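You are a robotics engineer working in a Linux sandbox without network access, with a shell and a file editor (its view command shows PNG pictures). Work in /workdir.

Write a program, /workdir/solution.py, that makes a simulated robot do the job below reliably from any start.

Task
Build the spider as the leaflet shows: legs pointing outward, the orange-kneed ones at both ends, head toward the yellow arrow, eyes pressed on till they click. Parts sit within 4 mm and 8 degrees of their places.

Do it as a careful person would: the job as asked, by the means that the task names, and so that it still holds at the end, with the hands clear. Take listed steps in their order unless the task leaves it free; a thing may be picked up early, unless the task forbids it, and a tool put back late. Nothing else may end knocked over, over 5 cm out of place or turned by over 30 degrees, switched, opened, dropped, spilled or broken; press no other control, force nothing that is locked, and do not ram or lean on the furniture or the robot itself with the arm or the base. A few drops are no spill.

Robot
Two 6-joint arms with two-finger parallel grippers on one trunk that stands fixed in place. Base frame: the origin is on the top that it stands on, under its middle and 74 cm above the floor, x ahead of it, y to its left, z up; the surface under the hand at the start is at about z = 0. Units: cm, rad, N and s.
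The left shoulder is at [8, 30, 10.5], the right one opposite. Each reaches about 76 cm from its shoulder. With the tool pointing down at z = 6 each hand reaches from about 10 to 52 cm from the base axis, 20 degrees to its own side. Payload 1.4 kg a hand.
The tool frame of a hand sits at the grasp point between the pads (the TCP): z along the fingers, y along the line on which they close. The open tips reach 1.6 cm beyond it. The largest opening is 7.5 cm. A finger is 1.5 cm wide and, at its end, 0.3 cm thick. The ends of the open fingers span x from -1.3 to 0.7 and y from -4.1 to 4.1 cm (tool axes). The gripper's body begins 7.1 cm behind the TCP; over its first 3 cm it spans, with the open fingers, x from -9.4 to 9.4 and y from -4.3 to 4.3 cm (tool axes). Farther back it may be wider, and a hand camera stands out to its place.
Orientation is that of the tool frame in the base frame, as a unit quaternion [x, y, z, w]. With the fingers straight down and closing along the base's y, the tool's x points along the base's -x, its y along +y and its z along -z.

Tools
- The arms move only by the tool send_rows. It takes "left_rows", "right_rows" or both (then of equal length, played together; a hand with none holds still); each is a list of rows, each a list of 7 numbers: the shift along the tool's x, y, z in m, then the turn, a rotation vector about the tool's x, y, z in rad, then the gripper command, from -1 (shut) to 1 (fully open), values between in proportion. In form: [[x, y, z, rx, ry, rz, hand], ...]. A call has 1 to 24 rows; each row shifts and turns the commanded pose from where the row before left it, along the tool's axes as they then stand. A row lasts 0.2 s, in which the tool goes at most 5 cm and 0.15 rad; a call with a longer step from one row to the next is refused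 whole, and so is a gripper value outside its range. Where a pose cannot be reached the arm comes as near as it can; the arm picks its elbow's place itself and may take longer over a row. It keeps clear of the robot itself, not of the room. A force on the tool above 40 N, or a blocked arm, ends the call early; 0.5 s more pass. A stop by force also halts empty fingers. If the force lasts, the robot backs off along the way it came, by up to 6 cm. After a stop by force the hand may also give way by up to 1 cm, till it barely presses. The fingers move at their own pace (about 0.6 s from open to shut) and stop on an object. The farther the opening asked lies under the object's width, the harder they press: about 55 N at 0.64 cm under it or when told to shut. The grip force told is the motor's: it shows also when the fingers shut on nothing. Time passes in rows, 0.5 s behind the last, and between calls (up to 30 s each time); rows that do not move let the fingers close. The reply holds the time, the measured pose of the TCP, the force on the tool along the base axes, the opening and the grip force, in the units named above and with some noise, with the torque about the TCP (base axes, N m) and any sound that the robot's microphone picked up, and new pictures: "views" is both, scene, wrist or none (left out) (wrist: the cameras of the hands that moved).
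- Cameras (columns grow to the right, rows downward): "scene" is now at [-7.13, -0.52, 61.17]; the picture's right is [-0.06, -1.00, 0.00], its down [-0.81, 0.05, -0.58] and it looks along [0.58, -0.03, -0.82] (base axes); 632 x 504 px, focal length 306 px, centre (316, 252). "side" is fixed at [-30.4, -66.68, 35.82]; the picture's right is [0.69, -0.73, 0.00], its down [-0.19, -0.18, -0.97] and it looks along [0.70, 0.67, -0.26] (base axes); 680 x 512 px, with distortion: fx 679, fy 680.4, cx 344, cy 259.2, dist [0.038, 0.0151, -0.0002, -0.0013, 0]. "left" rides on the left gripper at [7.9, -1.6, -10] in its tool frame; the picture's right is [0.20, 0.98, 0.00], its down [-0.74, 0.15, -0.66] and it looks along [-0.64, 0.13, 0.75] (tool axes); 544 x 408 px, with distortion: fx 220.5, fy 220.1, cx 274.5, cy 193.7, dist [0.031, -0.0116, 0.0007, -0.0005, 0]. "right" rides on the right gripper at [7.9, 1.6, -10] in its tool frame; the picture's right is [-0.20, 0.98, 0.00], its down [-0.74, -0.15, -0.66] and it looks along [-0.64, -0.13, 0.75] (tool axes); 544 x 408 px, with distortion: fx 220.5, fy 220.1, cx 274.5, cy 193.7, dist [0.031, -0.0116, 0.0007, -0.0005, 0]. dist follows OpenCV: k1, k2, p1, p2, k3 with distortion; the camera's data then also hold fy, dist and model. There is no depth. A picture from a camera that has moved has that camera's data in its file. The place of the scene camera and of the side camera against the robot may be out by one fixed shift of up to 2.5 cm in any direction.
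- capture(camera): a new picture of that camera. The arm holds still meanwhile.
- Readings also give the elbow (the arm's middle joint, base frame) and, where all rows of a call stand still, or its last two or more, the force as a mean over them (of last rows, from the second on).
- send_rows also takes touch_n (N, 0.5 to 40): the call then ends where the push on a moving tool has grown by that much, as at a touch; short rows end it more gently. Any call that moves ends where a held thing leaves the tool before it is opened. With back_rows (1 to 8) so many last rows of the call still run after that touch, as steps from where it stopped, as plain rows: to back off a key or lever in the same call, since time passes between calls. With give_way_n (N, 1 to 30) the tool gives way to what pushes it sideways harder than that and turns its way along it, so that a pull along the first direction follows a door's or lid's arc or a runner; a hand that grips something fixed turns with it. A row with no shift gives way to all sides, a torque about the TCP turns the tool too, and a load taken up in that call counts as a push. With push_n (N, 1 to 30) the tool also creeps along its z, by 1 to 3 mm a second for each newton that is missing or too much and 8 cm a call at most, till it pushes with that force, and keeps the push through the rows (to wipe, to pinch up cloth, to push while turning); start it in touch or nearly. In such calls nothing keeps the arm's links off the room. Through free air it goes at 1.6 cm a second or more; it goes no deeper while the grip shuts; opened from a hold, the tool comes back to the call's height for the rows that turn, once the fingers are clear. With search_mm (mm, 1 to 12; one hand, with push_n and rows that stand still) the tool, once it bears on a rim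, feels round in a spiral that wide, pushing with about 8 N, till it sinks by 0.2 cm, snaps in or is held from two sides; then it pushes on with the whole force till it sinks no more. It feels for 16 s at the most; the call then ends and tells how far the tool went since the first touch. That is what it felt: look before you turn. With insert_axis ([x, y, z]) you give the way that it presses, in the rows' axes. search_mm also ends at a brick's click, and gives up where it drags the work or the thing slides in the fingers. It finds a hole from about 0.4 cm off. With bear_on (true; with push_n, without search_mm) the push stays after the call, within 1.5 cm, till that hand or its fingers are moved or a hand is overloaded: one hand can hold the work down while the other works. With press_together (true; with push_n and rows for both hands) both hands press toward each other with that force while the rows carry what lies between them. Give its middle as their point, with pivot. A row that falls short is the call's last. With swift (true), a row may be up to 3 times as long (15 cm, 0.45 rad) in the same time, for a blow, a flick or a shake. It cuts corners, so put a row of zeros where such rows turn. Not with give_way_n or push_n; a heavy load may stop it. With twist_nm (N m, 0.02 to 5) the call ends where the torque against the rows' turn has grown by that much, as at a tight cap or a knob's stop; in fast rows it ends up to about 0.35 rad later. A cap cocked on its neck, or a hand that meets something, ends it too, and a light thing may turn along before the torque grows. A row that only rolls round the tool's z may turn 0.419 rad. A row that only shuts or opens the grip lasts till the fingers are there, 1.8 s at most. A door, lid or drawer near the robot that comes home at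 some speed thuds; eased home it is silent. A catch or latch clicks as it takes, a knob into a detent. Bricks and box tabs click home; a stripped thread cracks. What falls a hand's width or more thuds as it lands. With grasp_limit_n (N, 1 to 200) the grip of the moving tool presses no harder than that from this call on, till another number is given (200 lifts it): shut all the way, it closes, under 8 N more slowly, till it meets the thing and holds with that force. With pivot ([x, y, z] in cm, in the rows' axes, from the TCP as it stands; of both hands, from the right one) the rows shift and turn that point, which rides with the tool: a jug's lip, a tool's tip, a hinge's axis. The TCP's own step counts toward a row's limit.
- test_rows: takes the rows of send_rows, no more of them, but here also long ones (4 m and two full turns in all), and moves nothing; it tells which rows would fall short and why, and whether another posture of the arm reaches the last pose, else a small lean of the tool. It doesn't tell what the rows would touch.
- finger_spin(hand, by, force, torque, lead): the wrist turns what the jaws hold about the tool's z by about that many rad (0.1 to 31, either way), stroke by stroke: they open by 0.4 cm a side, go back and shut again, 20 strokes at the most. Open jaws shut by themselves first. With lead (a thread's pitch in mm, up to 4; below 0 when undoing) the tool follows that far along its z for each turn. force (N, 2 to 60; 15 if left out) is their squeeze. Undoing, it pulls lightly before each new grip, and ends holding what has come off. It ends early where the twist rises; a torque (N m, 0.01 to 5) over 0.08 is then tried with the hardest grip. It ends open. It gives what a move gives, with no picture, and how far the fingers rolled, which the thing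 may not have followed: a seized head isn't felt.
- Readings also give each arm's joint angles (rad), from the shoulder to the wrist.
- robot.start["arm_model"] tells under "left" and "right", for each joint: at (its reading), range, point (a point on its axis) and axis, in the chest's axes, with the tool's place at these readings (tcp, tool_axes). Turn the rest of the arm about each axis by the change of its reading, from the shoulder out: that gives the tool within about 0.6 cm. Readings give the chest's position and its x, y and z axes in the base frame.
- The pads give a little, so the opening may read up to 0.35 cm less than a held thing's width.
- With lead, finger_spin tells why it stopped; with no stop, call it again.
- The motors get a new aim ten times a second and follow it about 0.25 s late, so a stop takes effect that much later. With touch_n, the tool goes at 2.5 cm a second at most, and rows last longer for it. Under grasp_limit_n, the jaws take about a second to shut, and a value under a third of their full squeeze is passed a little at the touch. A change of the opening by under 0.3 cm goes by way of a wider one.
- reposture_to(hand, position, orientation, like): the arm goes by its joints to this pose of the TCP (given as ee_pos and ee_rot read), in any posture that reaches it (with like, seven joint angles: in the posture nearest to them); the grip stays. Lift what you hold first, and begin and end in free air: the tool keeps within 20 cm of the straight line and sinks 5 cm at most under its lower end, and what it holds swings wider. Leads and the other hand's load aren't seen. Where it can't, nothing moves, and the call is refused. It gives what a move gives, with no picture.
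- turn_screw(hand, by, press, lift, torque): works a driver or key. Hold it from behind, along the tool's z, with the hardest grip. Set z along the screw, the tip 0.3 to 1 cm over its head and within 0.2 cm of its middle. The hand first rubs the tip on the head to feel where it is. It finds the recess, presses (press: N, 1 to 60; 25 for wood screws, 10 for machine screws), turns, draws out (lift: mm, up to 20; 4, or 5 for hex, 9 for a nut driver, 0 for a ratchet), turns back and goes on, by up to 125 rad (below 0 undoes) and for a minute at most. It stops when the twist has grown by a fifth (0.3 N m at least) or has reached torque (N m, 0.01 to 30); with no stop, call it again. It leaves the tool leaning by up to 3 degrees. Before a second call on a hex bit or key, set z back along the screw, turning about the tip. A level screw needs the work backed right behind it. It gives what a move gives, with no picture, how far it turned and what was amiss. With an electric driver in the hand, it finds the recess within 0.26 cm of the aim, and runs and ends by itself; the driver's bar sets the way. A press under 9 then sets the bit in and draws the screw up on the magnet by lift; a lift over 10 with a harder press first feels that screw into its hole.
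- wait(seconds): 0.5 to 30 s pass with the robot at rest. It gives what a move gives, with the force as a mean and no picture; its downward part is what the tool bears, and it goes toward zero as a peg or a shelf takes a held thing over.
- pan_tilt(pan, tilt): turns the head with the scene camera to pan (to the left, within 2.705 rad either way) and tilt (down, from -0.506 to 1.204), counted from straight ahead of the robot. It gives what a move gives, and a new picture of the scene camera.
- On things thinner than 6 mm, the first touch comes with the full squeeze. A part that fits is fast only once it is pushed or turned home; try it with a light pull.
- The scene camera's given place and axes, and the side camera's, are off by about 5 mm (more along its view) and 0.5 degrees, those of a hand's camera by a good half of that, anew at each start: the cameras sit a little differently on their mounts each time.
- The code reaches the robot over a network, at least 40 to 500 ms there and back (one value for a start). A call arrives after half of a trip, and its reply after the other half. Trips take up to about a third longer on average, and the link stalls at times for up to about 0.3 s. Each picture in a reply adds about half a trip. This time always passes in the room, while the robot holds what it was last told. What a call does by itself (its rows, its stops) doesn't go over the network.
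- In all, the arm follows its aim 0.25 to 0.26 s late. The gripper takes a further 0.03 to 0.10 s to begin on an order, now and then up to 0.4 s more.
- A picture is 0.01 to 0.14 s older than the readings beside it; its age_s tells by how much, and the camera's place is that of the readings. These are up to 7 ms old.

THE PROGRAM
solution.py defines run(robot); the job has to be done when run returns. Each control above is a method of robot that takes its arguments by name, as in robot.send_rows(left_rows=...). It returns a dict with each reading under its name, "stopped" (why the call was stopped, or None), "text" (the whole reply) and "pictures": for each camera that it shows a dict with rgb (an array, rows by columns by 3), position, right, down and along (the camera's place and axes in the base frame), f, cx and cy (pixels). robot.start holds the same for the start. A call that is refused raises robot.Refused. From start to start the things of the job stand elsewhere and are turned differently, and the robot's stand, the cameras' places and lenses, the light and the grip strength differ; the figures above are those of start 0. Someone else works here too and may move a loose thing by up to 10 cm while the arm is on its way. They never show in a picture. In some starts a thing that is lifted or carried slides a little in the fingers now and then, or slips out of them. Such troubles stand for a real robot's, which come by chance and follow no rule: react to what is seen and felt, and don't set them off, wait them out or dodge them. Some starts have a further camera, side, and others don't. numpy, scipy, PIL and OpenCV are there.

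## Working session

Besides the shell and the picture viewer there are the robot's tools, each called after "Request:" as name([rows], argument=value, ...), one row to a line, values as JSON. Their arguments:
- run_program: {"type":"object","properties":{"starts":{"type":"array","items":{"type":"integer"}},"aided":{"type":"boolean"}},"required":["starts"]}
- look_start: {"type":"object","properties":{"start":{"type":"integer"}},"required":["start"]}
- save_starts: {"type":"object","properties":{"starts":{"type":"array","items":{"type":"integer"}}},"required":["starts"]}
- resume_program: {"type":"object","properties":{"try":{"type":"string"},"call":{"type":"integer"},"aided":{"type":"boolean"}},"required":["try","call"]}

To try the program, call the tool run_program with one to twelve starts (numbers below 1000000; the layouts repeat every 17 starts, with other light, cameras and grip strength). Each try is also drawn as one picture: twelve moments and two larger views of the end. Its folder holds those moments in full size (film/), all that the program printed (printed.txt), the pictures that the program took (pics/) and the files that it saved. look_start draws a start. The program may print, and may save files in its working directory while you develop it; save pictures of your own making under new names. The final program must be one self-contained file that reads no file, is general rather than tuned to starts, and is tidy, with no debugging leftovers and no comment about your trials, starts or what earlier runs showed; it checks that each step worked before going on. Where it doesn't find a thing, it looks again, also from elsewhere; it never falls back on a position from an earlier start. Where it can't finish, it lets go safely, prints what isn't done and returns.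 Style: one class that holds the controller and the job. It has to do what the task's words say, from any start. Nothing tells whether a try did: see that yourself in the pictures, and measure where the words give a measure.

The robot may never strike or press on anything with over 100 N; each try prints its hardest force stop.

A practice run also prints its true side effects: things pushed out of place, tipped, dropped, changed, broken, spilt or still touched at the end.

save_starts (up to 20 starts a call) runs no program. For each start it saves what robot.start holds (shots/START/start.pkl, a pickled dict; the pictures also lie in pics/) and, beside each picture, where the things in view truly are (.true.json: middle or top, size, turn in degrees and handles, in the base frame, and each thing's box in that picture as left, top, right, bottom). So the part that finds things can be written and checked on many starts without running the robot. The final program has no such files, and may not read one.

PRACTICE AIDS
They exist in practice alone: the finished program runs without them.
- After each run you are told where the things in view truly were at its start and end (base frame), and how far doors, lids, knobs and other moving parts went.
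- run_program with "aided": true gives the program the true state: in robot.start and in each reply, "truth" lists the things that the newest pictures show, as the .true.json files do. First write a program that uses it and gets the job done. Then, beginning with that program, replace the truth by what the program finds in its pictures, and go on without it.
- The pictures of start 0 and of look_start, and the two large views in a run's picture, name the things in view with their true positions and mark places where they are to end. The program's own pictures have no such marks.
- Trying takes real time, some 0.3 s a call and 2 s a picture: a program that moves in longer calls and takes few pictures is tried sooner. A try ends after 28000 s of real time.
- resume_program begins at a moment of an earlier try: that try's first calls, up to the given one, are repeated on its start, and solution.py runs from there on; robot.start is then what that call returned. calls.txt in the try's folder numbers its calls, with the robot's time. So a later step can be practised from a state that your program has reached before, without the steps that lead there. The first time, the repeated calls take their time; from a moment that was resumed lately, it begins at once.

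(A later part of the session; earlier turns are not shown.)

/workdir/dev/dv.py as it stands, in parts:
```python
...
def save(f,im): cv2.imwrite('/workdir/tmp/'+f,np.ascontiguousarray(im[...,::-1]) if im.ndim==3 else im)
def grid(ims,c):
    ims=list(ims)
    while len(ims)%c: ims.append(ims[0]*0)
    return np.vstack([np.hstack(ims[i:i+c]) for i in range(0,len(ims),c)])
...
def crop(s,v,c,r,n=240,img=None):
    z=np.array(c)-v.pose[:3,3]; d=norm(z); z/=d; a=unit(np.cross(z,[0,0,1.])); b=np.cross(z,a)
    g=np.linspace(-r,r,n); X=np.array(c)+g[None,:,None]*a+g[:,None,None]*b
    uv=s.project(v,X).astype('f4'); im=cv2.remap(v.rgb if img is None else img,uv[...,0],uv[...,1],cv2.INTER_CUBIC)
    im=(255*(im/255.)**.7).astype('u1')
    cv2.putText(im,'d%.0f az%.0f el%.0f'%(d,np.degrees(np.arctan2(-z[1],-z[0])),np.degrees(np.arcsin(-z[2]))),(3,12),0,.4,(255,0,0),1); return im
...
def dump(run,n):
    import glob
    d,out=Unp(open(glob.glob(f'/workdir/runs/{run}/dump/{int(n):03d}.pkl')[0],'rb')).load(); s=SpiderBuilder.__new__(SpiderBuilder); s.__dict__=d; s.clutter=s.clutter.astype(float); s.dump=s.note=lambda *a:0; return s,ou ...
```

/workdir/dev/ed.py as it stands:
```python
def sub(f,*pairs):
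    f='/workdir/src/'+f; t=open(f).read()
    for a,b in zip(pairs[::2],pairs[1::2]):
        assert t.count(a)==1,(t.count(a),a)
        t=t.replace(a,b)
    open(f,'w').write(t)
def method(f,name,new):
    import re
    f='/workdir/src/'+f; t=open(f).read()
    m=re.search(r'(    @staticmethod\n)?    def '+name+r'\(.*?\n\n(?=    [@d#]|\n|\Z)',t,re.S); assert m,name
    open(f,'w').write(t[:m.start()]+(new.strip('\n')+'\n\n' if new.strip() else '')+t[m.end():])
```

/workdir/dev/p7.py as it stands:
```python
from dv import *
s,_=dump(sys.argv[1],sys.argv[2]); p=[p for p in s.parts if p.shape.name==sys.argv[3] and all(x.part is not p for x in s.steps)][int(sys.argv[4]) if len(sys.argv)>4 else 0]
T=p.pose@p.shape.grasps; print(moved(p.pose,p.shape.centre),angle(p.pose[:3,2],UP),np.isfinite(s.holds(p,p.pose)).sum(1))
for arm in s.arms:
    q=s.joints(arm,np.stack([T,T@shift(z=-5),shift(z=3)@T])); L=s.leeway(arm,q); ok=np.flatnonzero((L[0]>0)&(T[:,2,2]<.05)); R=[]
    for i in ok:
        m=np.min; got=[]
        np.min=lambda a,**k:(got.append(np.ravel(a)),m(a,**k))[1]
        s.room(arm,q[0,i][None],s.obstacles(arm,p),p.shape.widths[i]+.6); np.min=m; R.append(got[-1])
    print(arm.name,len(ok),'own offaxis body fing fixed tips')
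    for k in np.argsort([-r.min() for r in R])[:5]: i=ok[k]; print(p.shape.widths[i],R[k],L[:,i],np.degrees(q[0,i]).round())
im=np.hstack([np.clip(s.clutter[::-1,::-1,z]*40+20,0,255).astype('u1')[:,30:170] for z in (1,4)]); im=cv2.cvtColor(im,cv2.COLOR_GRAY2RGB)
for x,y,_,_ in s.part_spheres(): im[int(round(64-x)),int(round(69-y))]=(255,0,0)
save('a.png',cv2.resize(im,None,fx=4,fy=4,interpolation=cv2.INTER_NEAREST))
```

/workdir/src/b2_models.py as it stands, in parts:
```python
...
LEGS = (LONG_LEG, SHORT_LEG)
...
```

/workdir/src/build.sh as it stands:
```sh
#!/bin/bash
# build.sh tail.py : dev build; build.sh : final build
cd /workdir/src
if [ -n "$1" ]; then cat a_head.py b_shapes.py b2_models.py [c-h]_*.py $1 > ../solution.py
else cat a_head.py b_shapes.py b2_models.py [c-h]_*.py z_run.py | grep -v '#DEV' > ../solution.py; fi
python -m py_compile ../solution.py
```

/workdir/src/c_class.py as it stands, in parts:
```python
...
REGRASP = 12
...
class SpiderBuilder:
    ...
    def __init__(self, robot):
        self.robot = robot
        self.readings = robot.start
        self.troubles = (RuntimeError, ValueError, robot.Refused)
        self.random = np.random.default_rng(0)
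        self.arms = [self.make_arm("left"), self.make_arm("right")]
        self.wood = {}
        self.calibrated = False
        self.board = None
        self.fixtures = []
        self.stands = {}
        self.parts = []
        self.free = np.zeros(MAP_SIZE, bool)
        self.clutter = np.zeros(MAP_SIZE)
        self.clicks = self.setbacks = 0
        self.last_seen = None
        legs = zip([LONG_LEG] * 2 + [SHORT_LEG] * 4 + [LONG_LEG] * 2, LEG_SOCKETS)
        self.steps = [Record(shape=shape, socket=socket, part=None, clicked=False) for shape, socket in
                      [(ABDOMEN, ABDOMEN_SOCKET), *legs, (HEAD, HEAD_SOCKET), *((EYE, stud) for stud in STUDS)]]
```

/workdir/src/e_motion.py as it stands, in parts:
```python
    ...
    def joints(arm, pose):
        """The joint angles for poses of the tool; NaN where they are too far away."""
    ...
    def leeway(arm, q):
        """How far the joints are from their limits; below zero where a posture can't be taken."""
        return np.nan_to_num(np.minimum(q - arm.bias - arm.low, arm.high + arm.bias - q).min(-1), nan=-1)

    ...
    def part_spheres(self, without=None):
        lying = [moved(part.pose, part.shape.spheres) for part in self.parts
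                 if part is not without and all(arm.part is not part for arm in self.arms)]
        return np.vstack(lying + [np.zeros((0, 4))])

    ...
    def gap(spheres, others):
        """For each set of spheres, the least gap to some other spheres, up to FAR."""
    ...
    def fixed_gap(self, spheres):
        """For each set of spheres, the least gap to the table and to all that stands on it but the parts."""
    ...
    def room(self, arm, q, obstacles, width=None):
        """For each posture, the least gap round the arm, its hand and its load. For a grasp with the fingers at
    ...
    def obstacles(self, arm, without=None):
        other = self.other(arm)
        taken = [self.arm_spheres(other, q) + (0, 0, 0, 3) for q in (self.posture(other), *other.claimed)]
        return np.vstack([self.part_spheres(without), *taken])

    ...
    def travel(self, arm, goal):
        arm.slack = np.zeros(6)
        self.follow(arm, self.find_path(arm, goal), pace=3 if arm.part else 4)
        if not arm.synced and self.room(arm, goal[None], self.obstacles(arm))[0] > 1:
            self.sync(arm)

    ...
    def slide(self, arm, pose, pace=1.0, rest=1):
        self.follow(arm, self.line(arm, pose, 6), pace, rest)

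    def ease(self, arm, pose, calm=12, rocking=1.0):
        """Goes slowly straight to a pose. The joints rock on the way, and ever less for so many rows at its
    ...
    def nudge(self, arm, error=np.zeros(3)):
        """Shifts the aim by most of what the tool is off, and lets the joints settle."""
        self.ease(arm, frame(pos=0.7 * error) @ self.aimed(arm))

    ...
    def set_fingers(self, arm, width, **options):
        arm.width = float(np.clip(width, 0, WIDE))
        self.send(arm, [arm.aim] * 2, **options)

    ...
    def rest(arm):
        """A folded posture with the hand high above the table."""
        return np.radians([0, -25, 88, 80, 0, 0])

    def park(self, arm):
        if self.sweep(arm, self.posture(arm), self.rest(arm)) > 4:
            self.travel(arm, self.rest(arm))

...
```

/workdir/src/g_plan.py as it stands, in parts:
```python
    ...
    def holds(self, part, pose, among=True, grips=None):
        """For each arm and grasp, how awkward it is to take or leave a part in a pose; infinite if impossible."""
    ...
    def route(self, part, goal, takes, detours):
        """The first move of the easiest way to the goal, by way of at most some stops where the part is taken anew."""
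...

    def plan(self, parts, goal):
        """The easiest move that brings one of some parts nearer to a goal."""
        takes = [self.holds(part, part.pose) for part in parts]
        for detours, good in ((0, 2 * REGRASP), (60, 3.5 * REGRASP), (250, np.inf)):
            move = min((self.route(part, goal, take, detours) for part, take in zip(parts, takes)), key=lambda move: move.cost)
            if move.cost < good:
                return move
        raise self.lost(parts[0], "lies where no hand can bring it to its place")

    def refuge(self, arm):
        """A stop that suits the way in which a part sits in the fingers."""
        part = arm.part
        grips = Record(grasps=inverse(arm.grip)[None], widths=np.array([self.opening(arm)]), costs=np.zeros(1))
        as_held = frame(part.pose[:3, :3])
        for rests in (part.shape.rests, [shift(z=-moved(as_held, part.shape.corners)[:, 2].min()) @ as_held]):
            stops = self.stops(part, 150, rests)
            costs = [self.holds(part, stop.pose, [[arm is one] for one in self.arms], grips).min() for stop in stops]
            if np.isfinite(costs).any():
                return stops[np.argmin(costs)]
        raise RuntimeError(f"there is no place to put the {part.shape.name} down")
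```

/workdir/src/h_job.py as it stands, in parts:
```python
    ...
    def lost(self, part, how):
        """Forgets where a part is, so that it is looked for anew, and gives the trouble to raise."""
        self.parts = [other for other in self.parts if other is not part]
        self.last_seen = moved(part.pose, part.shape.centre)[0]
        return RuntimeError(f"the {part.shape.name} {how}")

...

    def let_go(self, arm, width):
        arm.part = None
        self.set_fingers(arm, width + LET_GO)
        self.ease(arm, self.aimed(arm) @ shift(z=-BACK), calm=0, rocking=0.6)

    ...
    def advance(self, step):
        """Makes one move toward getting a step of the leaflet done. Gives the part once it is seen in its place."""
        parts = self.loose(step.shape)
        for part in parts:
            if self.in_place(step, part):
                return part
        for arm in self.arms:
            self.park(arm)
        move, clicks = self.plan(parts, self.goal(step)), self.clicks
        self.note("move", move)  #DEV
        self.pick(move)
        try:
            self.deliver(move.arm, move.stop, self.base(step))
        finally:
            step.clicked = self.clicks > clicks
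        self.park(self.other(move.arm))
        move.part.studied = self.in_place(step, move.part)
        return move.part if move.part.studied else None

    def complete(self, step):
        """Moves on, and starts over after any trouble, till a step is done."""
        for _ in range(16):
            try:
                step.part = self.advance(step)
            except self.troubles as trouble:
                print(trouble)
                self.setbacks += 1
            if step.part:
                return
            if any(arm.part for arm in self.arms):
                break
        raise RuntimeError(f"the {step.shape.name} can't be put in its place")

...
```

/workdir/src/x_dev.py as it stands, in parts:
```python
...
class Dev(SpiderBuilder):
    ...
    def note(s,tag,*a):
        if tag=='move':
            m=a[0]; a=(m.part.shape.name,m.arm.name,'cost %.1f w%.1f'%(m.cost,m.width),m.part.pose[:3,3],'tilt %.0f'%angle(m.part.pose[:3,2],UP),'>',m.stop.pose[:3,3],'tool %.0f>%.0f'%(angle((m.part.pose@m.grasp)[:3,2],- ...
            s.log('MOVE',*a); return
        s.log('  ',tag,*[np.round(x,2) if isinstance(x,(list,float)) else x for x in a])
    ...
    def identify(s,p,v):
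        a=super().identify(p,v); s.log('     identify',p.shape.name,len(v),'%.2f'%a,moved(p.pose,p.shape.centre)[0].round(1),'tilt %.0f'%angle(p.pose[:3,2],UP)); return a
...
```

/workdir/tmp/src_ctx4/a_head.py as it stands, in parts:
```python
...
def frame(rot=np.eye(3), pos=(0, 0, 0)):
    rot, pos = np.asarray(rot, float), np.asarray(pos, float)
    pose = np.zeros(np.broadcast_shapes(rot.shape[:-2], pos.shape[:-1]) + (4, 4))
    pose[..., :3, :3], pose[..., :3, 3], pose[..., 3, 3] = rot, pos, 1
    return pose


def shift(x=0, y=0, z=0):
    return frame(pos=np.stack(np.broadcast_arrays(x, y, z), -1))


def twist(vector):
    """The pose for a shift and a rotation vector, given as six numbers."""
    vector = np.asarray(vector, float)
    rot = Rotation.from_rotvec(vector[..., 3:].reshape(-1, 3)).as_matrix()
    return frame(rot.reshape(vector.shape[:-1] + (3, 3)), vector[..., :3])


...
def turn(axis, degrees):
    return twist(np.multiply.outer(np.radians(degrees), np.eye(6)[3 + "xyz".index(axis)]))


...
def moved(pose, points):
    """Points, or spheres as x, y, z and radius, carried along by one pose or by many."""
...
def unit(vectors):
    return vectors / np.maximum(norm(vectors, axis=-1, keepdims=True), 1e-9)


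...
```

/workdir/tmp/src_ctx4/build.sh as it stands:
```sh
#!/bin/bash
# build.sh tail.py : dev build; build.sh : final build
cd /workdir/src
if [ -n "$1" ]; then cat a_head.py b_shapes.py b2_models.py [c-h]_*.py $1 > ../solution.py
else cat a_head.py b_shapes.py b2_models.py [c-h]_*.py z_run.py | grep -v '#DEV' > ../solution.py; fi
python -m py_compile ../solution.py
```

Request:
run_program(starts=[18,19,37,21,23,25,27])

```text
start 18: the program ran to its end; ended at 1500 s after 588 calls; force stops 0; side effects: none; picture: runs/023_start18/film.png
truly, at the start (base frame, cm): web board middle [36.2, -2.8, 2.6], turned -90.0 degrees; long spider leg middle [36.8, -32.5, 6.1], turned -5.0 degrees; long spider leg middle [37.2, -28.3, 6.1], turned -5.0 degrees; short spider leg middle [35.2, -36.6, 5.5], turned -5.0 degrees; short spider leg middle [36.2, -24.0, 5.5], turned -5.0 degrees; short spider leg middle [37.1, 18.2, 5.5], turned -4.0 degrees; short spider leg middle [37.8, 26.6, 5.5], turned -4.0 degrees; long spider leg middle [38.8, 22.3, 6.1], turned -4.0 degrees; long spider leg middle [39.4, 30.7, 6.1], turned -4.0 degrees; spider abdomen middle [21.1, -37.1, 4.8], turned 65.0 degrees; spider head middle [17.4, 30.6, 3.8], turned -174.0 degrees; spider eye middle [16.6, 23.0, 2.2], turned -58.0 degrees; spider eye middle [18.9, 17.5, 2.2], turned -89.0 degrees; parts stand middle [32.4, 24.9, 2.4], turned -94.0 degrees; parts stand middle [30.5, -29.9, 2.4], turned -95.0 degrees; yellow plug middle [34.9, -46.0, 0.7], turned 176.0 degrees
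truly, at the end (base frame, cm): web board middle [36.2, -2.8, 2.6], turned -90.0 degrees; long spider leg middle [44.5, 2.7, 6.5], turned 36.0 degrees; long spider leg middle [28.2, 3.0, 6.5], turned 140.0 degrees; short spider leg middle [38.8, 4.2, 5.9], turned 72.0 degrees; short spider leg middle [33.7, 4.3, 5.9], turned 106.0 degrees; short spider leg middle [38.9, -9.9, 5.9], turned -72.0 degrees; short spider leg middle [33.7, -9.9, 5.9], turned -106.0 degrees; long spider leg middle [28.0, -8.5, 6.5], turned -142.0 degrees; long spider leg middle [44.3, -8.6, 6.5], turned -39.0 degrees; spider abdomen middle [46.4, -2.8, 5.4], turned -90.0 degrees; spider head middle [28.6, -2.8, 4.5], turned -92.0 degrees; spider eye middle [29.4, -1.6, 7.3], turned 94.0 degrees; spider eye middle [29.3, -3.9, 7.3], turned -170.0 degrees; parts stand middle [30.5, -29.9, 2.4], turned -95.0 degrees; parts stand middle [32.4, 24.9, 2.4], turned -94.0 degrees; yellow plug middle [34.9, -46.0, 0.7], turned 176.0 degrees
truly, parts that move: brown prop box lid flap turns from 90 (shut) to 0 (open) degrees: 0 at the start, 0 to 0 on the way, 0 at the end
The spider is built.

start 19: the program ran to its end; ended at 1310 s after 587 calls; force stops 0; side effects: none; picture: runs/023_start19/film.png
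truly, at the start (base frame, cm): web board middle [39.3, -2.5, 2.6], turned -91.0 degrees; long spider leg middle [44.6, -32.0, 6.1], turned 11.0 degrees; long spider leg middle [43.8, -27.9, 6.1], turned 11.0 degrees; short spider leg middle [44.1, -36.4, 5.5], turned 11.0 degrees; short spider leg middle [41.7, -24.0, 5.5], turned 11.0 degrees; short spider leg middle [44.3, 21.7, 5.5], turned 0.0 degrees; short spider leg middle [44.3, 30.1, 5.5], turned 0.0 degrees; long spider leg middle [45.7, 25.8, 6.1], turned 0.0 degrees; long spider leg middle [45.7, 34.3, 6.1], turned 0.0 degrees; spider abdomen middle [31.1, -43.6, 3.6], turned 1.0 degrees; spider head middle [23.8, 37.2, 2.6], turned -64.0 degrees; spider eye middle [21.2, 19.3, 1.0], turned -26.0 degrees; spider eye middle [24.9, 20.6, 2.2], turned 141.0 degrees; parts stand middle [39.1, 28.0, 2.4], turned -90.0 degrees; parts stand middle [37.8, -31.2, 2.4], turned -79.0 degrees; yellow plug middle [37.1, -49.7, 0.7], turned -173.0 degrees
truly, at the end (base frame, cm): web board middle [39.3, -2.5, 2.6], turned -91.0 degrees; long spider leg middle [31.3, 3.3, 6.5], turned 142.0 degrees; long spider leg middle [47.6, 3.1, 6.5], turned 38.0 degrees; short spider leg middle [36.9, 4.7, 5.9], turned 106.0 degrees; short spider leg middle [42.0, 4.5, 5.9], turned 72.0 degrees; short spider leg middle [41.8, -9.6, 5.9], turned -74.0 degrees; short spider leg middle [36.6, -9.6, 5.9], turned -108.0 degrees; long spider leg middle [31.0, -8.0, 6.5], turned -143.0 degrees; long spider leg middle [47.4, -8.4, 6.5], turned -39.0 degrees; spider abdomen middle [49.6, -2.7, 5.4], turned -91.0 degrees; spider head middle [31.7, -2.3, 4.5], turned -93.0 degrees; spider eye middle [32.5, -1.2, 7.3], turned -25.0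 degrees; spider eye middle [32.4, -3.5, 7.3], turned 28.0 degrees; parts stand middle [37.8, -31.2, 2.4], turned -79.0 degrees; parts stand middle [39.3, 28.0, 2.4], turned -90.0 degrees; green plug middle [26.5, -48.0, 0.7], turned 176.0 degrees
truly, parts that move: brown prop box lid flap turns from 90 (shut) to 0 (open) degrees: 0 at the start, 0 to 0 on the way, 0 at the end
The spider is built.

start 37: the program ran to its end; ended at 2953 s after 896 calls; force stops 0; side effects: none; picture: runs/023_start37/film.png
truly, at the start (base frame, cm): web board middle [33.8, -0.5, 2.6], turned -93.0 degrees; long spider leg middle [42.9, -31.4, 6.1], turned -6.0 degrees; long spider leg middle [43.4, -27.2, 6.1], turned -6.0 degrees; short spider leg middle [41.2, -35.4, 5.5], turned -6.0 degrees; short spider leg middle [42.5, -22.9, 5.5], turned -6.0 degrees; short spider leg middle [37.7, 22.1, 5.5], turned 2.0 degrees; short spider leg middle [37.3, 30.5, 5.5], turned 2.0 degrees; long spider leg middle [38.9, 26.3, 6.1], turned 2.0 degrees; long spider leg middle [38.5, 34.7, 6.1], turned 2.0 degrees; spider abdomen middle [29.1, -31.2, 4.8], turned 16.0 degrees; spider head middle [12.4, 33.4, 2.0], turned -121.0 degrees; spider eye middle [23.8, 22.0, 2.2], turned -115.0 degrees; spider eye middle [27.1, 16.2, 0.8], turned 114.0 degrees; parts stand middle [36.6, -28.6, 2.4], turned -96.0 degrees; parts stand middle [32.2, 28.1, 2.4], turned -88.0 degrees; yellow plug middle [34.9, -46.0, 0.7], turned 176.0 degrees
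truly, at the end (base frame, cm): web board middle [33.8, -0.5, 2.6], turned -93.0 degrees; long spider leg middle [42.2, 5.0, 6.5], turned 36.0 degrees; long spider leg middle [25.9, 5.6, 6.5], turned 140.0 degrees; short spider leg middle [36.6, 6.5, 5.9], turned 71.0 degrees; short spider leg middle [31.6, 6.7, 5.9], turned 104.0 degrees; short spider leg middle [36.1, -7.6, 5.9], turned -75.0 degrees; short spider leg middle [31.0, -7.5, 5.9], turned -109.0 degrees; long spider leg middle [25.4, -5.9, 6.5], turned -144.0 degrees; long spider leg middle [41.8, -6.4, 6.5], turned -39.0 degrees; spider abdomen middle [44.0, -0.9, 5.4], turned -93.0 degrees; spider head middle [11.8, 33.2, 2.0], turned -119.0 degrees; spider eye middle [23.8, 22.0, 2.2], turned -115.0 degrees; spider eye middle [27.1, 16.2, 0.8], turned 114.0 degrees; parts stand middle [32.2, 28.1, 2.4], turned -88.0 degrees; parts stand middle [36.6, -28.6, 2.4], turned -96.0 degrees; yellow plug middle [34.9, -46.0, 0.7], turned 176.0 degrees
truly, parts that move: brown prop box lid flap turns from 90 (shut) to 0 (open) degrees: 0 at the start, 0 to 0 on the way, 0 at the end; brown prop box right lid wing turns from 90 (shut) to 0 (open) degrees: 0 at the start, 0 to 0 on the way, 0 at the end; brown prop box lid turns from 90 (shut) to 0 (open) degrees: 0 at the start, 0 to 0 on the way, 0 at the end; brown prop box left lid wing turns from 90 (shut) to 0 (open) degrees: 0 at the start, 0 to 0 on the way, 0 at the end
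the abdomen is no longer where it was
the abdomen is no longer where it was
the head lies where no hand can bring it to its place
the head lies where no hand can bring it to its place
the head lies where no hand can bring it to its place
the head lies where no hand can bring it to its place
the head lies where no hand can bring it to its place
the head lies where no hand can bring it to its place
the head lies where no hand can bring it to its place
the head lies where no hand can bring it to its place
the head lies where no hand can bring it to its place
the head lies where no hand can bring it to its place
the head lies where no hand can bring it to its place
the head lies where no hand can bring it to its place
the head lies where no hand can bring it to its place
the head lies where no hand can bring it to its place
the head lies where no hand can bring it to its place
the head lies where no hand can bring it to its place
the head can't be put in its place
Not put in place: head, eye, eye

start 21: the program ran to its end; ended at 1176 s after 524 calls; force stops 0; side effects: none; picture: runs/023_start21/film.png
truly, at the start (base frame, cm): web board middle [35.8, -1.7, 2.6], turned -93.0 degrees; long spider leg middle [46.1, -33.1, 6.1], turned 5.0 degrees; long spider leg middle [45.7, -28.9, 6.1], turned 5.0 degrees; short spider leg middle [45.2, -37.4, 5.5], turned 5.0 degrees; short spider leg middle [44.0, -24.8, 5.5], turned 5.0 degrees; short spider leg middle [44.3, 22.5, 5.5], turned -3.0 degrees; short spider leg middle [44.7, 30.9, 5.5], turned -3.0 degrees; long spider leg middle [45.8, 26.6, 6.1], turned -3.0 degrees; long spider leg middle [46.2, 35.0, 6.1], turned -3.0 degrees; spider abdomen middle [24.0, -36.9, 4.8], turned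 124.0 degrees; spider head middle [28.9, 37.6, 3.8], turned 56.0 degrees; spider eye middle [28.7, 19.7, 1.0], turned -118.0 degrees; spider eye middle [36.2, 19.8, 1.0], turned -130.0 degrees; parts stand middle [39.4, 29.0, 2.4], turned -93.0 degrees; parts stand middle [39.4, -31.6, 2.4], turned -85.0 degrees; yellow plug middle [34.9, -46.0, 0.7], turned 176.0 degrees
truly, at the end (base frame, cm): web board middle [35.8, -1.7, 2.6], turned -93.0 degrees; long spider leg middle [27.9, 4.4, 6.5], turned 140.0 degrees; long spider leg middle [44.3, 3.6, 6.5], turned 35.0 degrees; short spider leg middle [33.7, 5.6, 5.9], turned 103.0 degrees; short spider leg middle [38.8, 5.2, 5.9], turned 69.0 degrees; short spider leg middle [32.9, -8.7, 5.9], turned -110.0 degrees; short spider leg middle [37.9, -8.9, 5.9], turned -77.0 degrees; long spider leg middle [43.6, -7.8, 6.5], turned -42.0 degrees; long spider leg middle [27.3, -6.9, 6.5], turned -146.0 degrees; spider abdomen middle [45.9, -2.2, 5.4], turned -94.0 degrees; spider head middle [28.1, -1.3, 4.5], turned -93.0 degrees; spider eye middle [28.8, -2.5, 7.3], turned -109.0 degrees; spider eye middle [28.9, -0.2, 7.3], turned -133.0 degrees; parts stand middle [39.4, 29.0, 2.4], turned -93.0 degrees; parts stand middle [39.4, -31.6, 2.4], turned -85.0 degrees; yellow plug middle [34.9, -46.0, 0.7], turned 176.0 degrees
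truly, parts that move: brown prop box lid flap turns from 90 (shut) to 0 (open) degrees: 0 at the start, 0 to 0 on the way, 0 at the end
The spider is built.

start 23: the program ran to its end; ended at 1411 s after 619 calls; force stops 0; side effects: none; picture: runs/023_start23/film.png
truly, at the start (base frame, cm): web board middle [36.3, 1.8, 2.6], turned -93.0 degrees; long spider leg middle [36.6, -28.7, 6.1], turned 6.0 degrees; long spider leg middle [36.2, -24.6, 6.1], turned 6.0 degrees; short spider leg middle [35.8, -33.1, 5.5], turned 6.0 degrees; short spider leg middle [34.4, -20.5, 5.5], turned 6.0 degrees; short spider leg middle [41.9, 22.6, 5.5], turned -3.0 degrees; short spider leg middle [42.4, 30.9, 5.5], turned -3.0 degrees; long spider leg middle [43.5, 26.7, 6.1], turned -3.0 degrees; long spider leg middle [44.0, 35.1, 6.1], turned -3.0 degrees; spider abdomen middle [20.7, -21.8, 4.8], turned -113.0 degrees; spider head middle [18.7, 34.8, 2.6], turned 130.0 degrees; spider eye middle [26.1, 28.3, 2.2], turned -57.0 degrees; spider eye middle [27.7, 23.6, 2.2], turned 86.0 degrees; parts stand middle [37.0, 29.2, 2.4], turned -93.0 degrees; parts stand middle [29.9, -27.3, 2.4], turned -84.0 degrees; yellow plug middle [34.9, -46.0, 0.7], turned 176.0 degrees
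truly, at the end (base frame, cm): web board middle [36.3, 1.8, 2.6], turned -93.0 degrees; long spider leg middle [28.3, 7.8, 6.5], turned 140.0 degrees; long spider leg middle [44.7, 7.1, 6.5], turned 35.0 degrees; short spider leg middle [34.1, 9.0, 5.9], turned 103.0 degrees; short spider leg middle [39.2, 8.7, 5.9], turned 69.0 degrees; short spider leg middle [38.5, -5.5, 5.9], turned -76.0 degrees; short spider leg middle [33.4, -5.2, 5.9], turned -109.0 degrees; long spider leg middle [27.8, -3.5, 6.5], turned -145.0 degrees; long spider leg middle [44.2, -4.3, 6.5], turned -40.0 degrees; spider abdomen middle [46.4, 1.3, 5.4], turned -92.0 degrees; spider head middle [28.6, 2.2, 4.5], turned -95.0 degrees; spider eye middle [29.4, 3.3, 7.3], turned 174.0 degrees; spider eye middle [29.3, 1.0, 7.3], turned -44.0 degrees; parts stand middle [29.9, -27.3, 2.4], turned -84.0 degrees; parts stand middle [37.0, 29.2, 2.4], turned -93.0 degrees; yellow plug middle [34.9, -46.0, 0.7], turned 176.0 degrees
truly, parts that move: brown prop box lid flap turns from 90 (shut) to 0 (open) degrees: 0 at the start, 0 to 0 on the way, 0 at the end; brown prop box left lid wing turns from 90 (shut) to 0 (open) degrees: 0 at the start, 0 to 0 on the way, 0 at the end
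the head is no longer where it was
The spider is built.

start 25: the program ran to its end; ended at 1634 s after 438 calls; force stops 0; side effects: none; picture: runs/023_start25/film.png
truly, at the start (base frame, cm): web board middle [35.6, -0.2, 2.6], turned -86.0 degrees; long spider leg middle [45.6, -32.1, 6.1], turned -5.0 degrees; long spider leg middle [46.0, -27.9, 6.1], turned -5.0 degrees; short spider leg middle [43.9, -36.1, 5.5], turned -5.0 degrees; short spider leg middle [45.0, -23.6, 5.5], turned -5.0 degrees; short spider leg middle [40.8, 22.4, 5.5], turned 1.0 degrees; short spider leg middle [40.6, 30.8, 5.5], turned 1.0 degrees; long spider leg middle [42.0, 26.6, 6.1], turned 1.0 degrees; long spider leg middle [41.9, 35.0, 6.1], turned 1.0 degrees; spider abdomen middle [22.1, -37.3, 3.6], turned -118.0 degrees; spider head middle [24.2, 34.4, 3.8], turned -11.0 degrees; spider eye middle [18.3, 28.0, 1.0], turned 0.0 degrees; spider eye middle [31.7, 25.6, 2.2], turned -44.0 degrees; parts stand middle [39.3, -29.4, 2.4], turned -95.0 degrees; parts stand middle [35.4, 28.6, 2.4], turned -89.0 degrees; yellow plug middle [34.9, -46.0, 0.7], turned 176.0 degrees
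truly, at the end (base frame, cm): web board middle [35.6, -0.2, 2.6], turned -86.0 degrees; long spider leg middle [45.6, -32.1, 6.1], turned -5.0 degrees; long spider leg middle [46.0, -27.9, 6.1], turned -5.0 degrees; short spider leg middle [43.9, -36.1, 5.5], turned -5.0 degrees; short spider leg middle [45.0, -23.6, 5.5], turned -5.0 degrees; short spider leg middle [40.8, 22.4, 5.5], turned 1.0 degrees; short spider leg middle [40.6, 30.8, 5.5], turned 1.0 degrees; long spider leg middle [42.0, 26.6, 6.1], turned 1.0 degrees; long spider leg middle [41.9, 35.0, 6.1], turned 1.0 degrees; spider abdomen middle [12.1, -30.4, 2.5], turned 123.0 degrees; spider head middle [24.2, 34.4, 3.8], turned -11.0 degrees; spider eye middle [18.3, 28.0, 1.0], turned 0.0 degrees; spider eye middle [31.7, 25.6, 2.2], turned -44.0 degrees; parts stand middle [35.4, 28.6, 2.4], turned -89.0 degrees; parts stand middle [39.3, -29.4, 2.4], turned -95.0 degrees; yellow plug middle [34.9, -46.0, 0.7], turned 176.0 degrees
the abdomen is no longer where it was
the abdomen lies where no hand can bring it to its place
the abdomen lies where no hand can bring it to its place
the abdomen lies where no hand can bring it to its place
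the abdomen lies where no hand can bring it to its place
the abdomen lies where no hand can bring it to its place
the abdomen lies where no hand can bring it to its place
the abdomen lies where no hand can bring it to its place
the abdomen lies where no hand can bring it to its place
the abdomen lies where no hand can bring it to its place
the abdomen lies where no hand can bring it to its place
the abdomen lies where no hand can bring it to its place
the abdomen lies where no hand can bring it to its place
the abdomen lies where no hand can bring it to its place
the abdomen lies where no hand can bring it to its place
the abdomen lies where no hand can bring it to its place
the abdomen can't be put in its place
Not put in place: abdomen, long leg, long leg, short leg, short leg, short leg, short leg, long leg, long leg, head, eye, eye

start 27: the program ran to its end; ended at 1397 s after 574 calls; force stops 0; side effects: none; picture: runs/023_start27/film.png
truly, at the start (base frame, cm): web board middle [37.6, 0.0, 2.6], turned -90.0 degrees; long spider leg middle [34.9, -30.2, 6.1], turned -1.0 degrees; long spider leg middle [34.9, -26.0, 6.1], turned -1.0 degrees; short spider leg middle [33.5, -34.4, 5.5], turned -1.0 degrees; short spider leg middle [33.6, -21.8, 5.5], turned -1.0 degrees; short spider leg middle [42.8, 23.0, 5.5], turned 0.0 degrees; short spider leg middle [42.8, 31.4, 5.5], turned 0.0 degrees; long spider leg middle [44.2, 27.2, 6.1], turned 0.0 degrees; long spider leg middle [44.1, 35.6, 6.1], turned 0.0 degrees; spider abdomen middle [17.8, -22.9, 4.8], turned 56.0 degrees; spider head middle [23.2, 45.0, 2.1], turned 125.0 degrees; spider eye middle [22.2, 19.6, 1.0], turned -42.0 degrees; spider eye middle [34.5, 28.9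, 2.2], turned -99.0 degrees; parts stand middle [37.6, 29.2, 2.4], turned -90.0 degrees; parts stand middle [28.3, -28.0, 2.4], turned -91.0 degrees; yellow plug middle [34.9, -46.0, 0.7], turned 176.0 degrees
truly, at the end (base frame, cm): web board middle [37.6, 0.0, 2.6], turned -90.0 degrees; long spider leg middle [29.4, 5.6, 6.5], turned 143.0 degrees; long spider leg middle [45.6, 5.9, 6.5], turned 40.0 degrees; short spider leg middle [35.1, 7.1, 5.9], turned 107.0 degrees; short spider leg middle [40.1, 7.1, 5.9], turned 73.0 degrees; short spider leg middle [40.2, -7.1, 5.9], turned -72.0 degrees; short spider leg middle [35.1, -7.1, 5.9], turned -106.0 degrees; long spider leg middle [29.4, -5.7, 6.5], turned -142.0 degrees; long spider leg middle [45.8, -5.7, 6.5], turned -37.0 degrees; spider abdomen middle [47.8, 0.0, 5.4], turned -89.0 degrees; spider head middle [30.0, 0.0, 4.5], turned -89.0 degrees; spider eye middle [30.7, 1.2, 7.3], turned -55.0 degrees; spider eye middle [30.7, -1.1, 7.3], turned -177.0 degrees; parts stand middle [37.6, 29.2, 2.4], turned -90.0 degrees; parts stand middle [28.3, -28.0, 2.4], turned -91.0 degrees; yellow plug middle [34.9, -46.0, 0.7], turned 176.0 degrees
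truly, parts that move: brown prop box lid flap turns from 90 (shut) to 0 (open) degrees: 0 at the start, 0 to 0 on the way, 0 at the end
The spider is built.
```

```bash
cd /workdir/dev; grep -v identify ../runs/023_start25/log.txt | head -12 | cut -c1-140; grep -m3 -B3 "no hand" ../runs/023_start25/log.txt | cut -c1-100; grep -m2 -B4 -A1 "no hand" ../runs/023_start37/log.txt | cut -c1-100; ls ../runs/023_start25/film; python - <<'E'
import cv2,glob,numpy as np
ims=[]
for r in (25,37):
    F=sorted(glob.glob(f'/workdir/runs/023_start{r}/film/*'))
    print([ (f.split('/')[-1],cv2.imread(f).shape) for f in F[-3:]])
E
```

```text
246      #1 survey
289      #2 study
303      #3 study
303 TROUBLE the abdomen is no longer where it was
303      #4 trouble
346      #5 survey
379      #6 study
388 TROUBLE the abdomen lies where no hand can bring it to its place
388      #7 trouble
444      #8 survey
472      #9 study
478 TROUBLE the abdomen lies where no hand can bring it to its place
346      identify abdomen 4 0.58 [ 11.6 -31.2   3. ] tilt 104
379      #6 study
379      identify abdomen 3 0.86 [ 11.6 -31.1   3. ] tilt 74
388 TROUBLE the abdomen lies where no hand can bring it to its place
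--
444      identify abdomen 5 0.82 [ 11.5 -31.    2.9] tilt 76
472      #9 study
472      identify abdomen 3 0.83 [ 11.6 -31.    3. ] tilt 75
478 TROUBLE the abdomen lies where no hand can bring it to its place
--
524      identify abdomen 6 0.67 [ 11.6 -30.9   2.8] tilt 75
544      #12 study
544      identify abdomen 3 0.87 [ 11.6 -31.2   3. ] tilt 74
552 TROUBLE the abdomen lies where no hand can bring it to its place
1280      #46 study
1280      identify head 3 0.69 [12.9 32.8  2.6] tilt 80
1299      #47 study
1299      identify head 5 0.72 [12.9 32.8  2.6] tilt 80
1306 TROUBLE the head lies where no hand can bring it to its place
1306      #48 trouble
--
1390      #50 study
1390      identify head 3 0.67 [13.  32.8  2.5] tilt 80
1407      #51 study
1407      identify head 5 0.67 [13.1 32.9  2.5] tilt 80
1414 TROUBLE the head lies where no hand can bring it to its place
1414      #52 trouble
00_0s.png
01_34s.png
02_88s.png
03_135s.png
04_203s.png
05_314s.png
06_532s.png
07_777s.png
08_968s.png
09_1138s.png
10_1425s.png
11_1634s.png
[('09_1138s.png', (400, 640, 3)), ('10_1425s.png', (400, 640, 3)), ('11_1634s.png', (400, 640, 3))]
[('09_1868s.png', (400, 640, 3)), ('10_2572s.png', (400, 640, 3)), ('11_2953s.png', (400, 640, 3))]
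```

```bash
cd /workdir/dev; cat > y1.py <<'E'
from dv import *
ims=[]
for run,k,r in [a.split(':') for a in sys.argv[1:]]:
    s,a=dump(run,k); V,p=a[:2]
    pose=a[3] if len(a)>2 else p.pose
    ims+=[crop(s,v,moved(pose,p.shape.centre)[0],float(r),280) for v in V]
save('a.png',grid(ims,5))
E
python y1.py 023_start25:3:12 023_start25:6:11 023_start37:47:8; python - <<'E'
import cv2,numpy as np
a=cv2.imread('/workdir/tmp/a.png'); f=cv2.imread('/workdir/runs/023_start25/film/11_1634s.png'); a[560:840,840:840+448]=cv2.resize(f,(448,280)); cv2.imwrite('/workdir/tmp/b.png',a)
E
python p7.py 023_start25 7 abdomen 2>&1 | tail -3;  sed -i "s/^s,_=dump(sys.argv\[1\],sys.argv\[2\]); p=.*/s,(V,p)=dump(sys.argv[1],sys.argv[2]); s.identify(p,V); [setattr(a,'read',s.rest(a)-a.bias) for a in s.arms]/" p7.py; python p7.py 023_start25 6;  python p7.py 023_start37 47
```

```text
    s,_=dump(sys.argv[1],sys.argv[2]); p=[p for p in s.parts if p.shape.name==sys.argv[3] and all(x.part is not p for x in s.steps)][int(sys.argv[4]) if len(sys.argv)>4 else 0]
                                         ~~~~~~~~~~~~~~~~~~~~~~~~~~~~~~~~~~~~~~~~~~~~~~~~~~~~~~~~~~~~~~~~~~~~~~~~~~~~~~~~~~~~~~~~~~~^^^^^^^^^^^^^^^^^^^^^^^^^^^^^^^^^^^^^^^^^^^^
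IndexError: list index out of range
[[ 11.57 -31.13   2.95]] 74.05154040684576 [0 0]
left 85 own offaxis body fing fixed tips
5.7 [28.06 36.83 -2.85 -4.3  -4.62 -2.47] [0.15 0.14 0.15] [ -88.   53.   94.  -50.  -25. -109.]
5.7 [28.47 37.51 -3.5  -4.69 -4.26 -2.39] [0.12 0.1  0.12] [ -91.   52.   92.  -44.  -34. -111.]
5.7 [28.7  37.88 -3.75 -4.44 -4.72 -2.76] [0.15 0.15 0.15] [ -88.   55.   91.  -48.  -24. -109.]
5.7 [27.85 36.55 -2.21 -3.97 -4.97 -2.53] [0.17 0.13 0.17] [ -85.   55.   94.  -54.  -15. -108.]
5.7 [28.52 37.64 -3.13 -4.09 -5.02 -2.7 ] [0.17 0.17 0.17] [ -85.   56.   91.  -52.  -14. -108.]
right 500 own offaxis body fing fixed tips
5.7 [-1.35 13.72  3.    3.   -1.37 -1.53] [ 0.03 -0.14 -0.09] [-54.  32. 121. 100.   2.  93.]
5.7 [-1.31 14.21  3.    3.   -1.42 -1.59] [ 0.01 -0.16 -0.11] [-47.  32. 120. 101.   3.  95.]
5.7 [-1.6  13.09  3.    3.   -0.08 -1.04] [ 0.09 -0.08 -0.04] [-35.  17. 123.  96. -21. -84.]
5.7 [-0.96 13.57  3.    3.   -1.46 -1.62] [ 0.05 -0.11 -0.07] [-55.  31. 122.  98. -26. -88.]
5.7 [-1.54 13.21  3.    3.   -1.62 -1.46] [ 0.05 -0.12 -0.07] [-60.  31. 122.  98.   1.  91.]
[[12.94 32.85  2.6 ]] 79.82272386526076 [0 0]
left 315 own offaxis body fing fixed tips
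1.05 [-0.24 14.83  3.    3.    0.12  1.9 ] [0.2  0.   0.07] [ 18.   7. 119.  83.   7.  22.]
4.65 [-0.94  9.45  1.77  0.6  -0.58  0.48] [ 0.19 -0.02  0.04] [-39.   3. 132.  84. -30. -43.]
1.05 [-1.05 13.12  3.    3.    0.79  2.19] [0.25 0.04 0.11] [ 21.  -0. 123.  81.   8.  24.]
1.05 [ 0.74 16.37  3.    3.   -1.07  1.76] [ 0.16 -0.04  0.03] [ 16.  15. 116.  86.   5.  21.]
4.65 [-1.27  9.07  1.87  0.63 -0.97 -0.69] [ 0.22 -0.    0.06] [-38.   3. 133.  82. -31. -42.]
right 193 own offaxis body fing fixed tips
4.75 [30.5  40.18 -2.06 -2.47 -2.91 -1.45] [0.3  0.31 0.3 ] [ 76.  51.  84. -30. -15.  97.]
4.75 [30.81 40.72 -2.4  -2.58 -3.06 -1.91] [0.3 0.3 0.3] [ 76.  52.  83. -29. -14.  97.]
4.75 [30.15 39.36 -2.97 -3.18 -2.82 -1.28] [0.29 0.29 0.29] [ 79.  49.  87. -29.  -5.  98.]
1.05 [30.67 43.55 -2.4   1.13 -3.28  2.15] [0.32 0.34 0.32] [ 69.  60.  72. -27. -36.  96.]
4.75 [30.47 39.93 -3.28 -3.28 -2.65 -1.79] [0.29 0.29 0.29] [ 79.  50.  85. -28.  -4.  98.]
```

View /workdir/tmp/b.png

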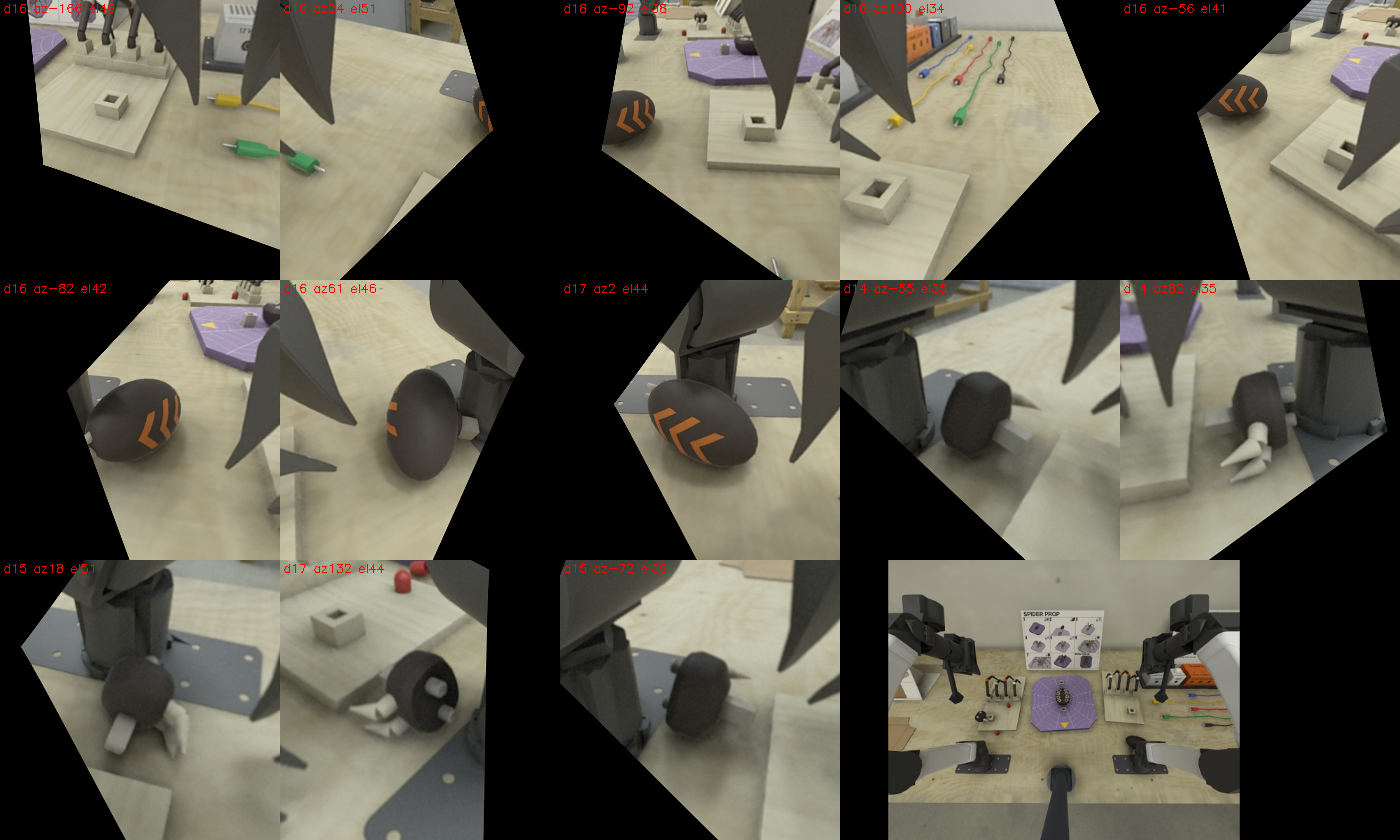

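```bash
cd /workdir/dev; cat > y6.py <<'E'
from dv import *
s,(V,p)=dump('023_start25',6); [setattr(a,'read',s.rest(a)-a.bias) for a in s.arms]; s.parts=[]; rg=np.random.default_rng(0)
R=Rotation.random(6000,random_state=0).as_matrix(); R=R[R[:,2,2]<.1]
for arm in s.arms:
  O=s.obstacles(arm); print(arm.name)
  if arm.name=='left': O[:,3]-=2
  for z in (1,2.5,4):
    row=[]
    for x,y in [(10,-30),(11,-30),(12,-30),(13,-30),(14,-30),(15,-30),(11,-27),(12,-27),(11,-24),(12,-24),(11,-21),(9,-21),(7,-21)]:
        T=frame(R,(x,y,z))@shift(z=-1.5); q=s.joints(arm,T); q=q[s.leeway(arm,q)>0]
        r=s.room(arm,q,O,0.) if len(q) else np.array([-9]); row.append('%5.1f/%d'%(r.max(),(r>0).sum()))
    print(z,*row)
E
python y6.py
```

```text
left
1  -3.0/0  -1.9/0  -0.6/0   0.8/9   1.2/15   1.3/22  -0.2/0   1.3/30   1.1/52   1.6/85   1.3/93  -3.0/0  -2.9/0
2.5  -3.0/0  -2.1/0  -1.2/0   0.9/13   1.9/25   2.2/32  -0.3/0   1.8/31   1.7/105   2.5/129   1.8/163   0.7/132   0.8/108
4  -3.2/0  -2.4/0  -1.3/0   0.7/10   2.2/43   2.8/58  -0.9/0   0.9/29   2.7/130   3.0/150   3.0/204   2.7/178   2.4/154
right
1  -0.9/0   0.4/44   1.3/78   1.6/95   1.6/126   1.8/147   1.3/63   1.6/105   1.4/101   1.8/159   1.4/145  -3.1/0  -3.1/0
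2.5  -0.8/0   0.2/57   1.2/135   2.2/168   2.9/200   3.0/234   1.2/134   2.0/179   2.1/204   2.8/235   2.1/280   0.7/188   0.8/146
4  -0.7/0   0.2/6   1.0/135   1.8/187   2.7/241   3.0/280   0.9/125   1.7/193   2.6/217   3.0/253   3.0/308   2.7/240   2.7/185
```

```bash
cd /workdir/dev; python - <<'E'
from ed import *
method('g_plan.py','plan','''
    def plan(self, parts, goal):
        """The easiest move that brings one of some parts nearer to a goal, or None. Setbacks make it vary the grasp."""
        takes = [self.holds(part, part.pose) for part in parts]
        takes += self.random.uniform(0, 3 * self.setbacks, np.shape(takes))
        for detours, good in ((0, 2 * REGRASP), (60, 3.5 * REGRASP), (250, np.inf)):
            move = min((self.route(part, goal, take, detours) for part, take in zip(parts, takes)), key=lambda move: move.cost)
            if move.cost < good:
                return move
        return None

    def plan_shove(self, part):
        """An arm and the first and last pose of its shut fingers, to push a part to where it is easier to take."""
        middle, spheres = moved(part.pose, part.shape.centre)[0], moved(part.pose, part.shape.spheres)
        ways, lengths = turn("z", self.random.uniform(0, 360, 8000))[:, :3, 0], self.random.uniform(2, 10, 8000)
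        touched = self.random.choice(spheres, 8000, p=unit(spheres[:, 3] ** 2) ** 2) if part.shape in LEGS else np.r_[middle, 0]
        behind = np.minimum(((touched[..., None, :3] - spheres[:, :3]) * ways[:, None]).sum(-1) + spheres[:, 3], 5).max(1)
        tools = twist(self.random.normal(size=(8000, 6)) * np.repeat([0.25, 3], 3)) @ shift(0.2, 0, -1.1)
        tools = frame(pos=touched[..., :3] + ways * (np.linspace(-2, lengths, 7) - behind)[..., None]) @ tools
        pushed = moved(frame(pos=ways * np.linspace(0, lengths, 7)[..., None]), spheres + (0, 0, 0.6, 0))
        gaps = np.minimum(self.fixed_gap(pushed), self.gap(pushed, self.part_spheres(part)))
        usable = (gaps.min(0) > np.minimum(gaps[0], 0) - 0.3) & (tools[0, :, 2, 2] < -0.1)
        options = []
        for arm in self.arms:
            q = self.joints(arm, tools)
            rows = np.flatnonzero(usable & (self.leeway(arm, q).min(0) > 0) & (np.abs(q - q[0]).max((0, 2)) < 2.5))[:600]
            if len(rows):
                room = np.min([self.room(arm, stage[rows], self.obstacles(arm, part), 0) for stage in q]
                              + [self.room(arm, q[0, rows], self.obstacles(arm), 0)], axis=0)
                merit = lengths[rows] - 15 * np.exp(-room / 0.35)
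                for i in [i for i in np.argsort(-merit) if room[i] > 0.1][:25]:
                    after = self.holds(part, frame(pos=ways[rows[i]] * lengths[rows[i]]) @ part.pose).min()
                    options.append((min(after, 40) - merit[i], arm, *tools[[0, -1], rows[i]]))
        if not options:
            raise self.lost(part, "lies where no hand can get at it")
        return min(options, key=lambda option: option[0])[1:]
''')
sub('h_job.py','''    def let_go(self''','''    def shove(self, part):
        arm, first, last = self.plan_shove(part)
        self.note("SHOVE", arm.name, first[:3, 3], last[:3, 3])  #DEV
        self.set_fingers(arm, 0)
        self.travel(arm, self.joints(arm, first))
        self.nudge(arm)
        self.ease(arm, last, calm=2, rocking=0.6)
        part.pose, part.studied = frame(pos=0.8 * (last - first)[:3, 3]) @ part.pose, False
        self.slide(arm, first)
        self.park(arm)

    def let_go(self''','''        self.note("move", move)  #DEV
''','''        if move is None:
            self.shove(parts[0])
            raise self.lost(parts[0], "had to be pushed out of a corner")
        self.note("move", move)  #DEV
''','''        for _ in range(16):
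''','''        self.setbacks = 0
        for _ in range(16):
''')
E
../src/build.sh x_dev.py
cat > y7.py <<'E'
from dv import *
for run,k in (('023_start25',6),('023_start37',47),('022_start41',51)):
  s,(V,p)=dump(run,k); s.identify(p,V); [setattr(a,'read',s.rest(a)-a.bias) for a in s.arms]
  if run<'023':
    for a in s.arms: l2=a.low[2]; a.low-=.08; a.high+=.08; a.low[2]=l2
  print(run,moved(p.pose,p.shape.centre),s.board[:3,3])
  for i in range(3):
    t=time.time()
    try: a,f,l=s.plan_shove(p); print(a.name,moved(f,(0,0,1.1)),moved(l,(0,0,1.1)),f[:3,2],np.degrees(s.joints(a,f)).round(),s.room(a,s.joints(a,np.array([f,l])),s.obstacles(a,p),0),'%.0fs'%(time.time()-t))
    except RuntimeError as e: print(e); s.parts.append(p)
E
python y7.py
```

```text
023_start25 [[ 11.57 -31.13   2.95]] [34.48 -0.76  0.  ]
right [[  9.33 -37.34   3.  ]] [[ 12.77 -28.15   3.  ]] [-0.65  0.32 -0.69] [-49.  16. 118.  91.  17.  41.] [0.31 0.54] 3s
right [[ 11.84 -38.17   3.27]] [[ 11.48 -28.33   3.27]] [-0.68 -0.13 -0.72] [ -4.   4. 127.  93.  10. -85.] [0.41 0.68] 3s
right [[  9.72 -37.94   3.05]] [[ 11.03 -33.38   3.05]] [-0.77  0.2  -0.6 ] [-45.  15. 117.  98.  24.  86.] [0.98 0.76] 3s
023_start37 [[12.94 32.85  2.6 ]] [35.16 -0.59  0.  ]
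left [[13.15 28.75  2.33]] [[12.41 33.51  2.33]] [-0.62 -0.12 -0.77] [-10.   5. 123.  90.  14.  71.] [1.49 1.29] 3s
left [[13.13 37.89  2.83]] [[13.82 30.11  2.83]] [-0.54 -0.27 -0.8 ] [ 48.   9. 116.  91. -13. -68.] [3.   1.05] 3s
left [[13.99 38.83  2.89]] [[13.05 31.15  2.89]] [-0.45 -0.53 -0.72] [ 55.  24. 107.  94.  -4. -42.] [1.16 1.16] 3s
022_start41 [[37.74 -5.51  2.46]] [38.71 -1.49  0.  ]
the eye lies where no hand can get at it
the eye lies where no hand can get at it
the eye lies where no hand can get at it
```

```bash
cd /workdir/dev; python - <<'E'
from ed import *
sub('g_plan.py',"self.random.uniform(2, 10, 8000)","self.random.uniform(3.5, 10, 8000)")
E
../src/build.sh x_dev.py; df -h /workdir | tail -1; du -sh ../runs
```

```text
/dev/vda        252G  7.7G   74G  10% /
6.2G	../runs
```

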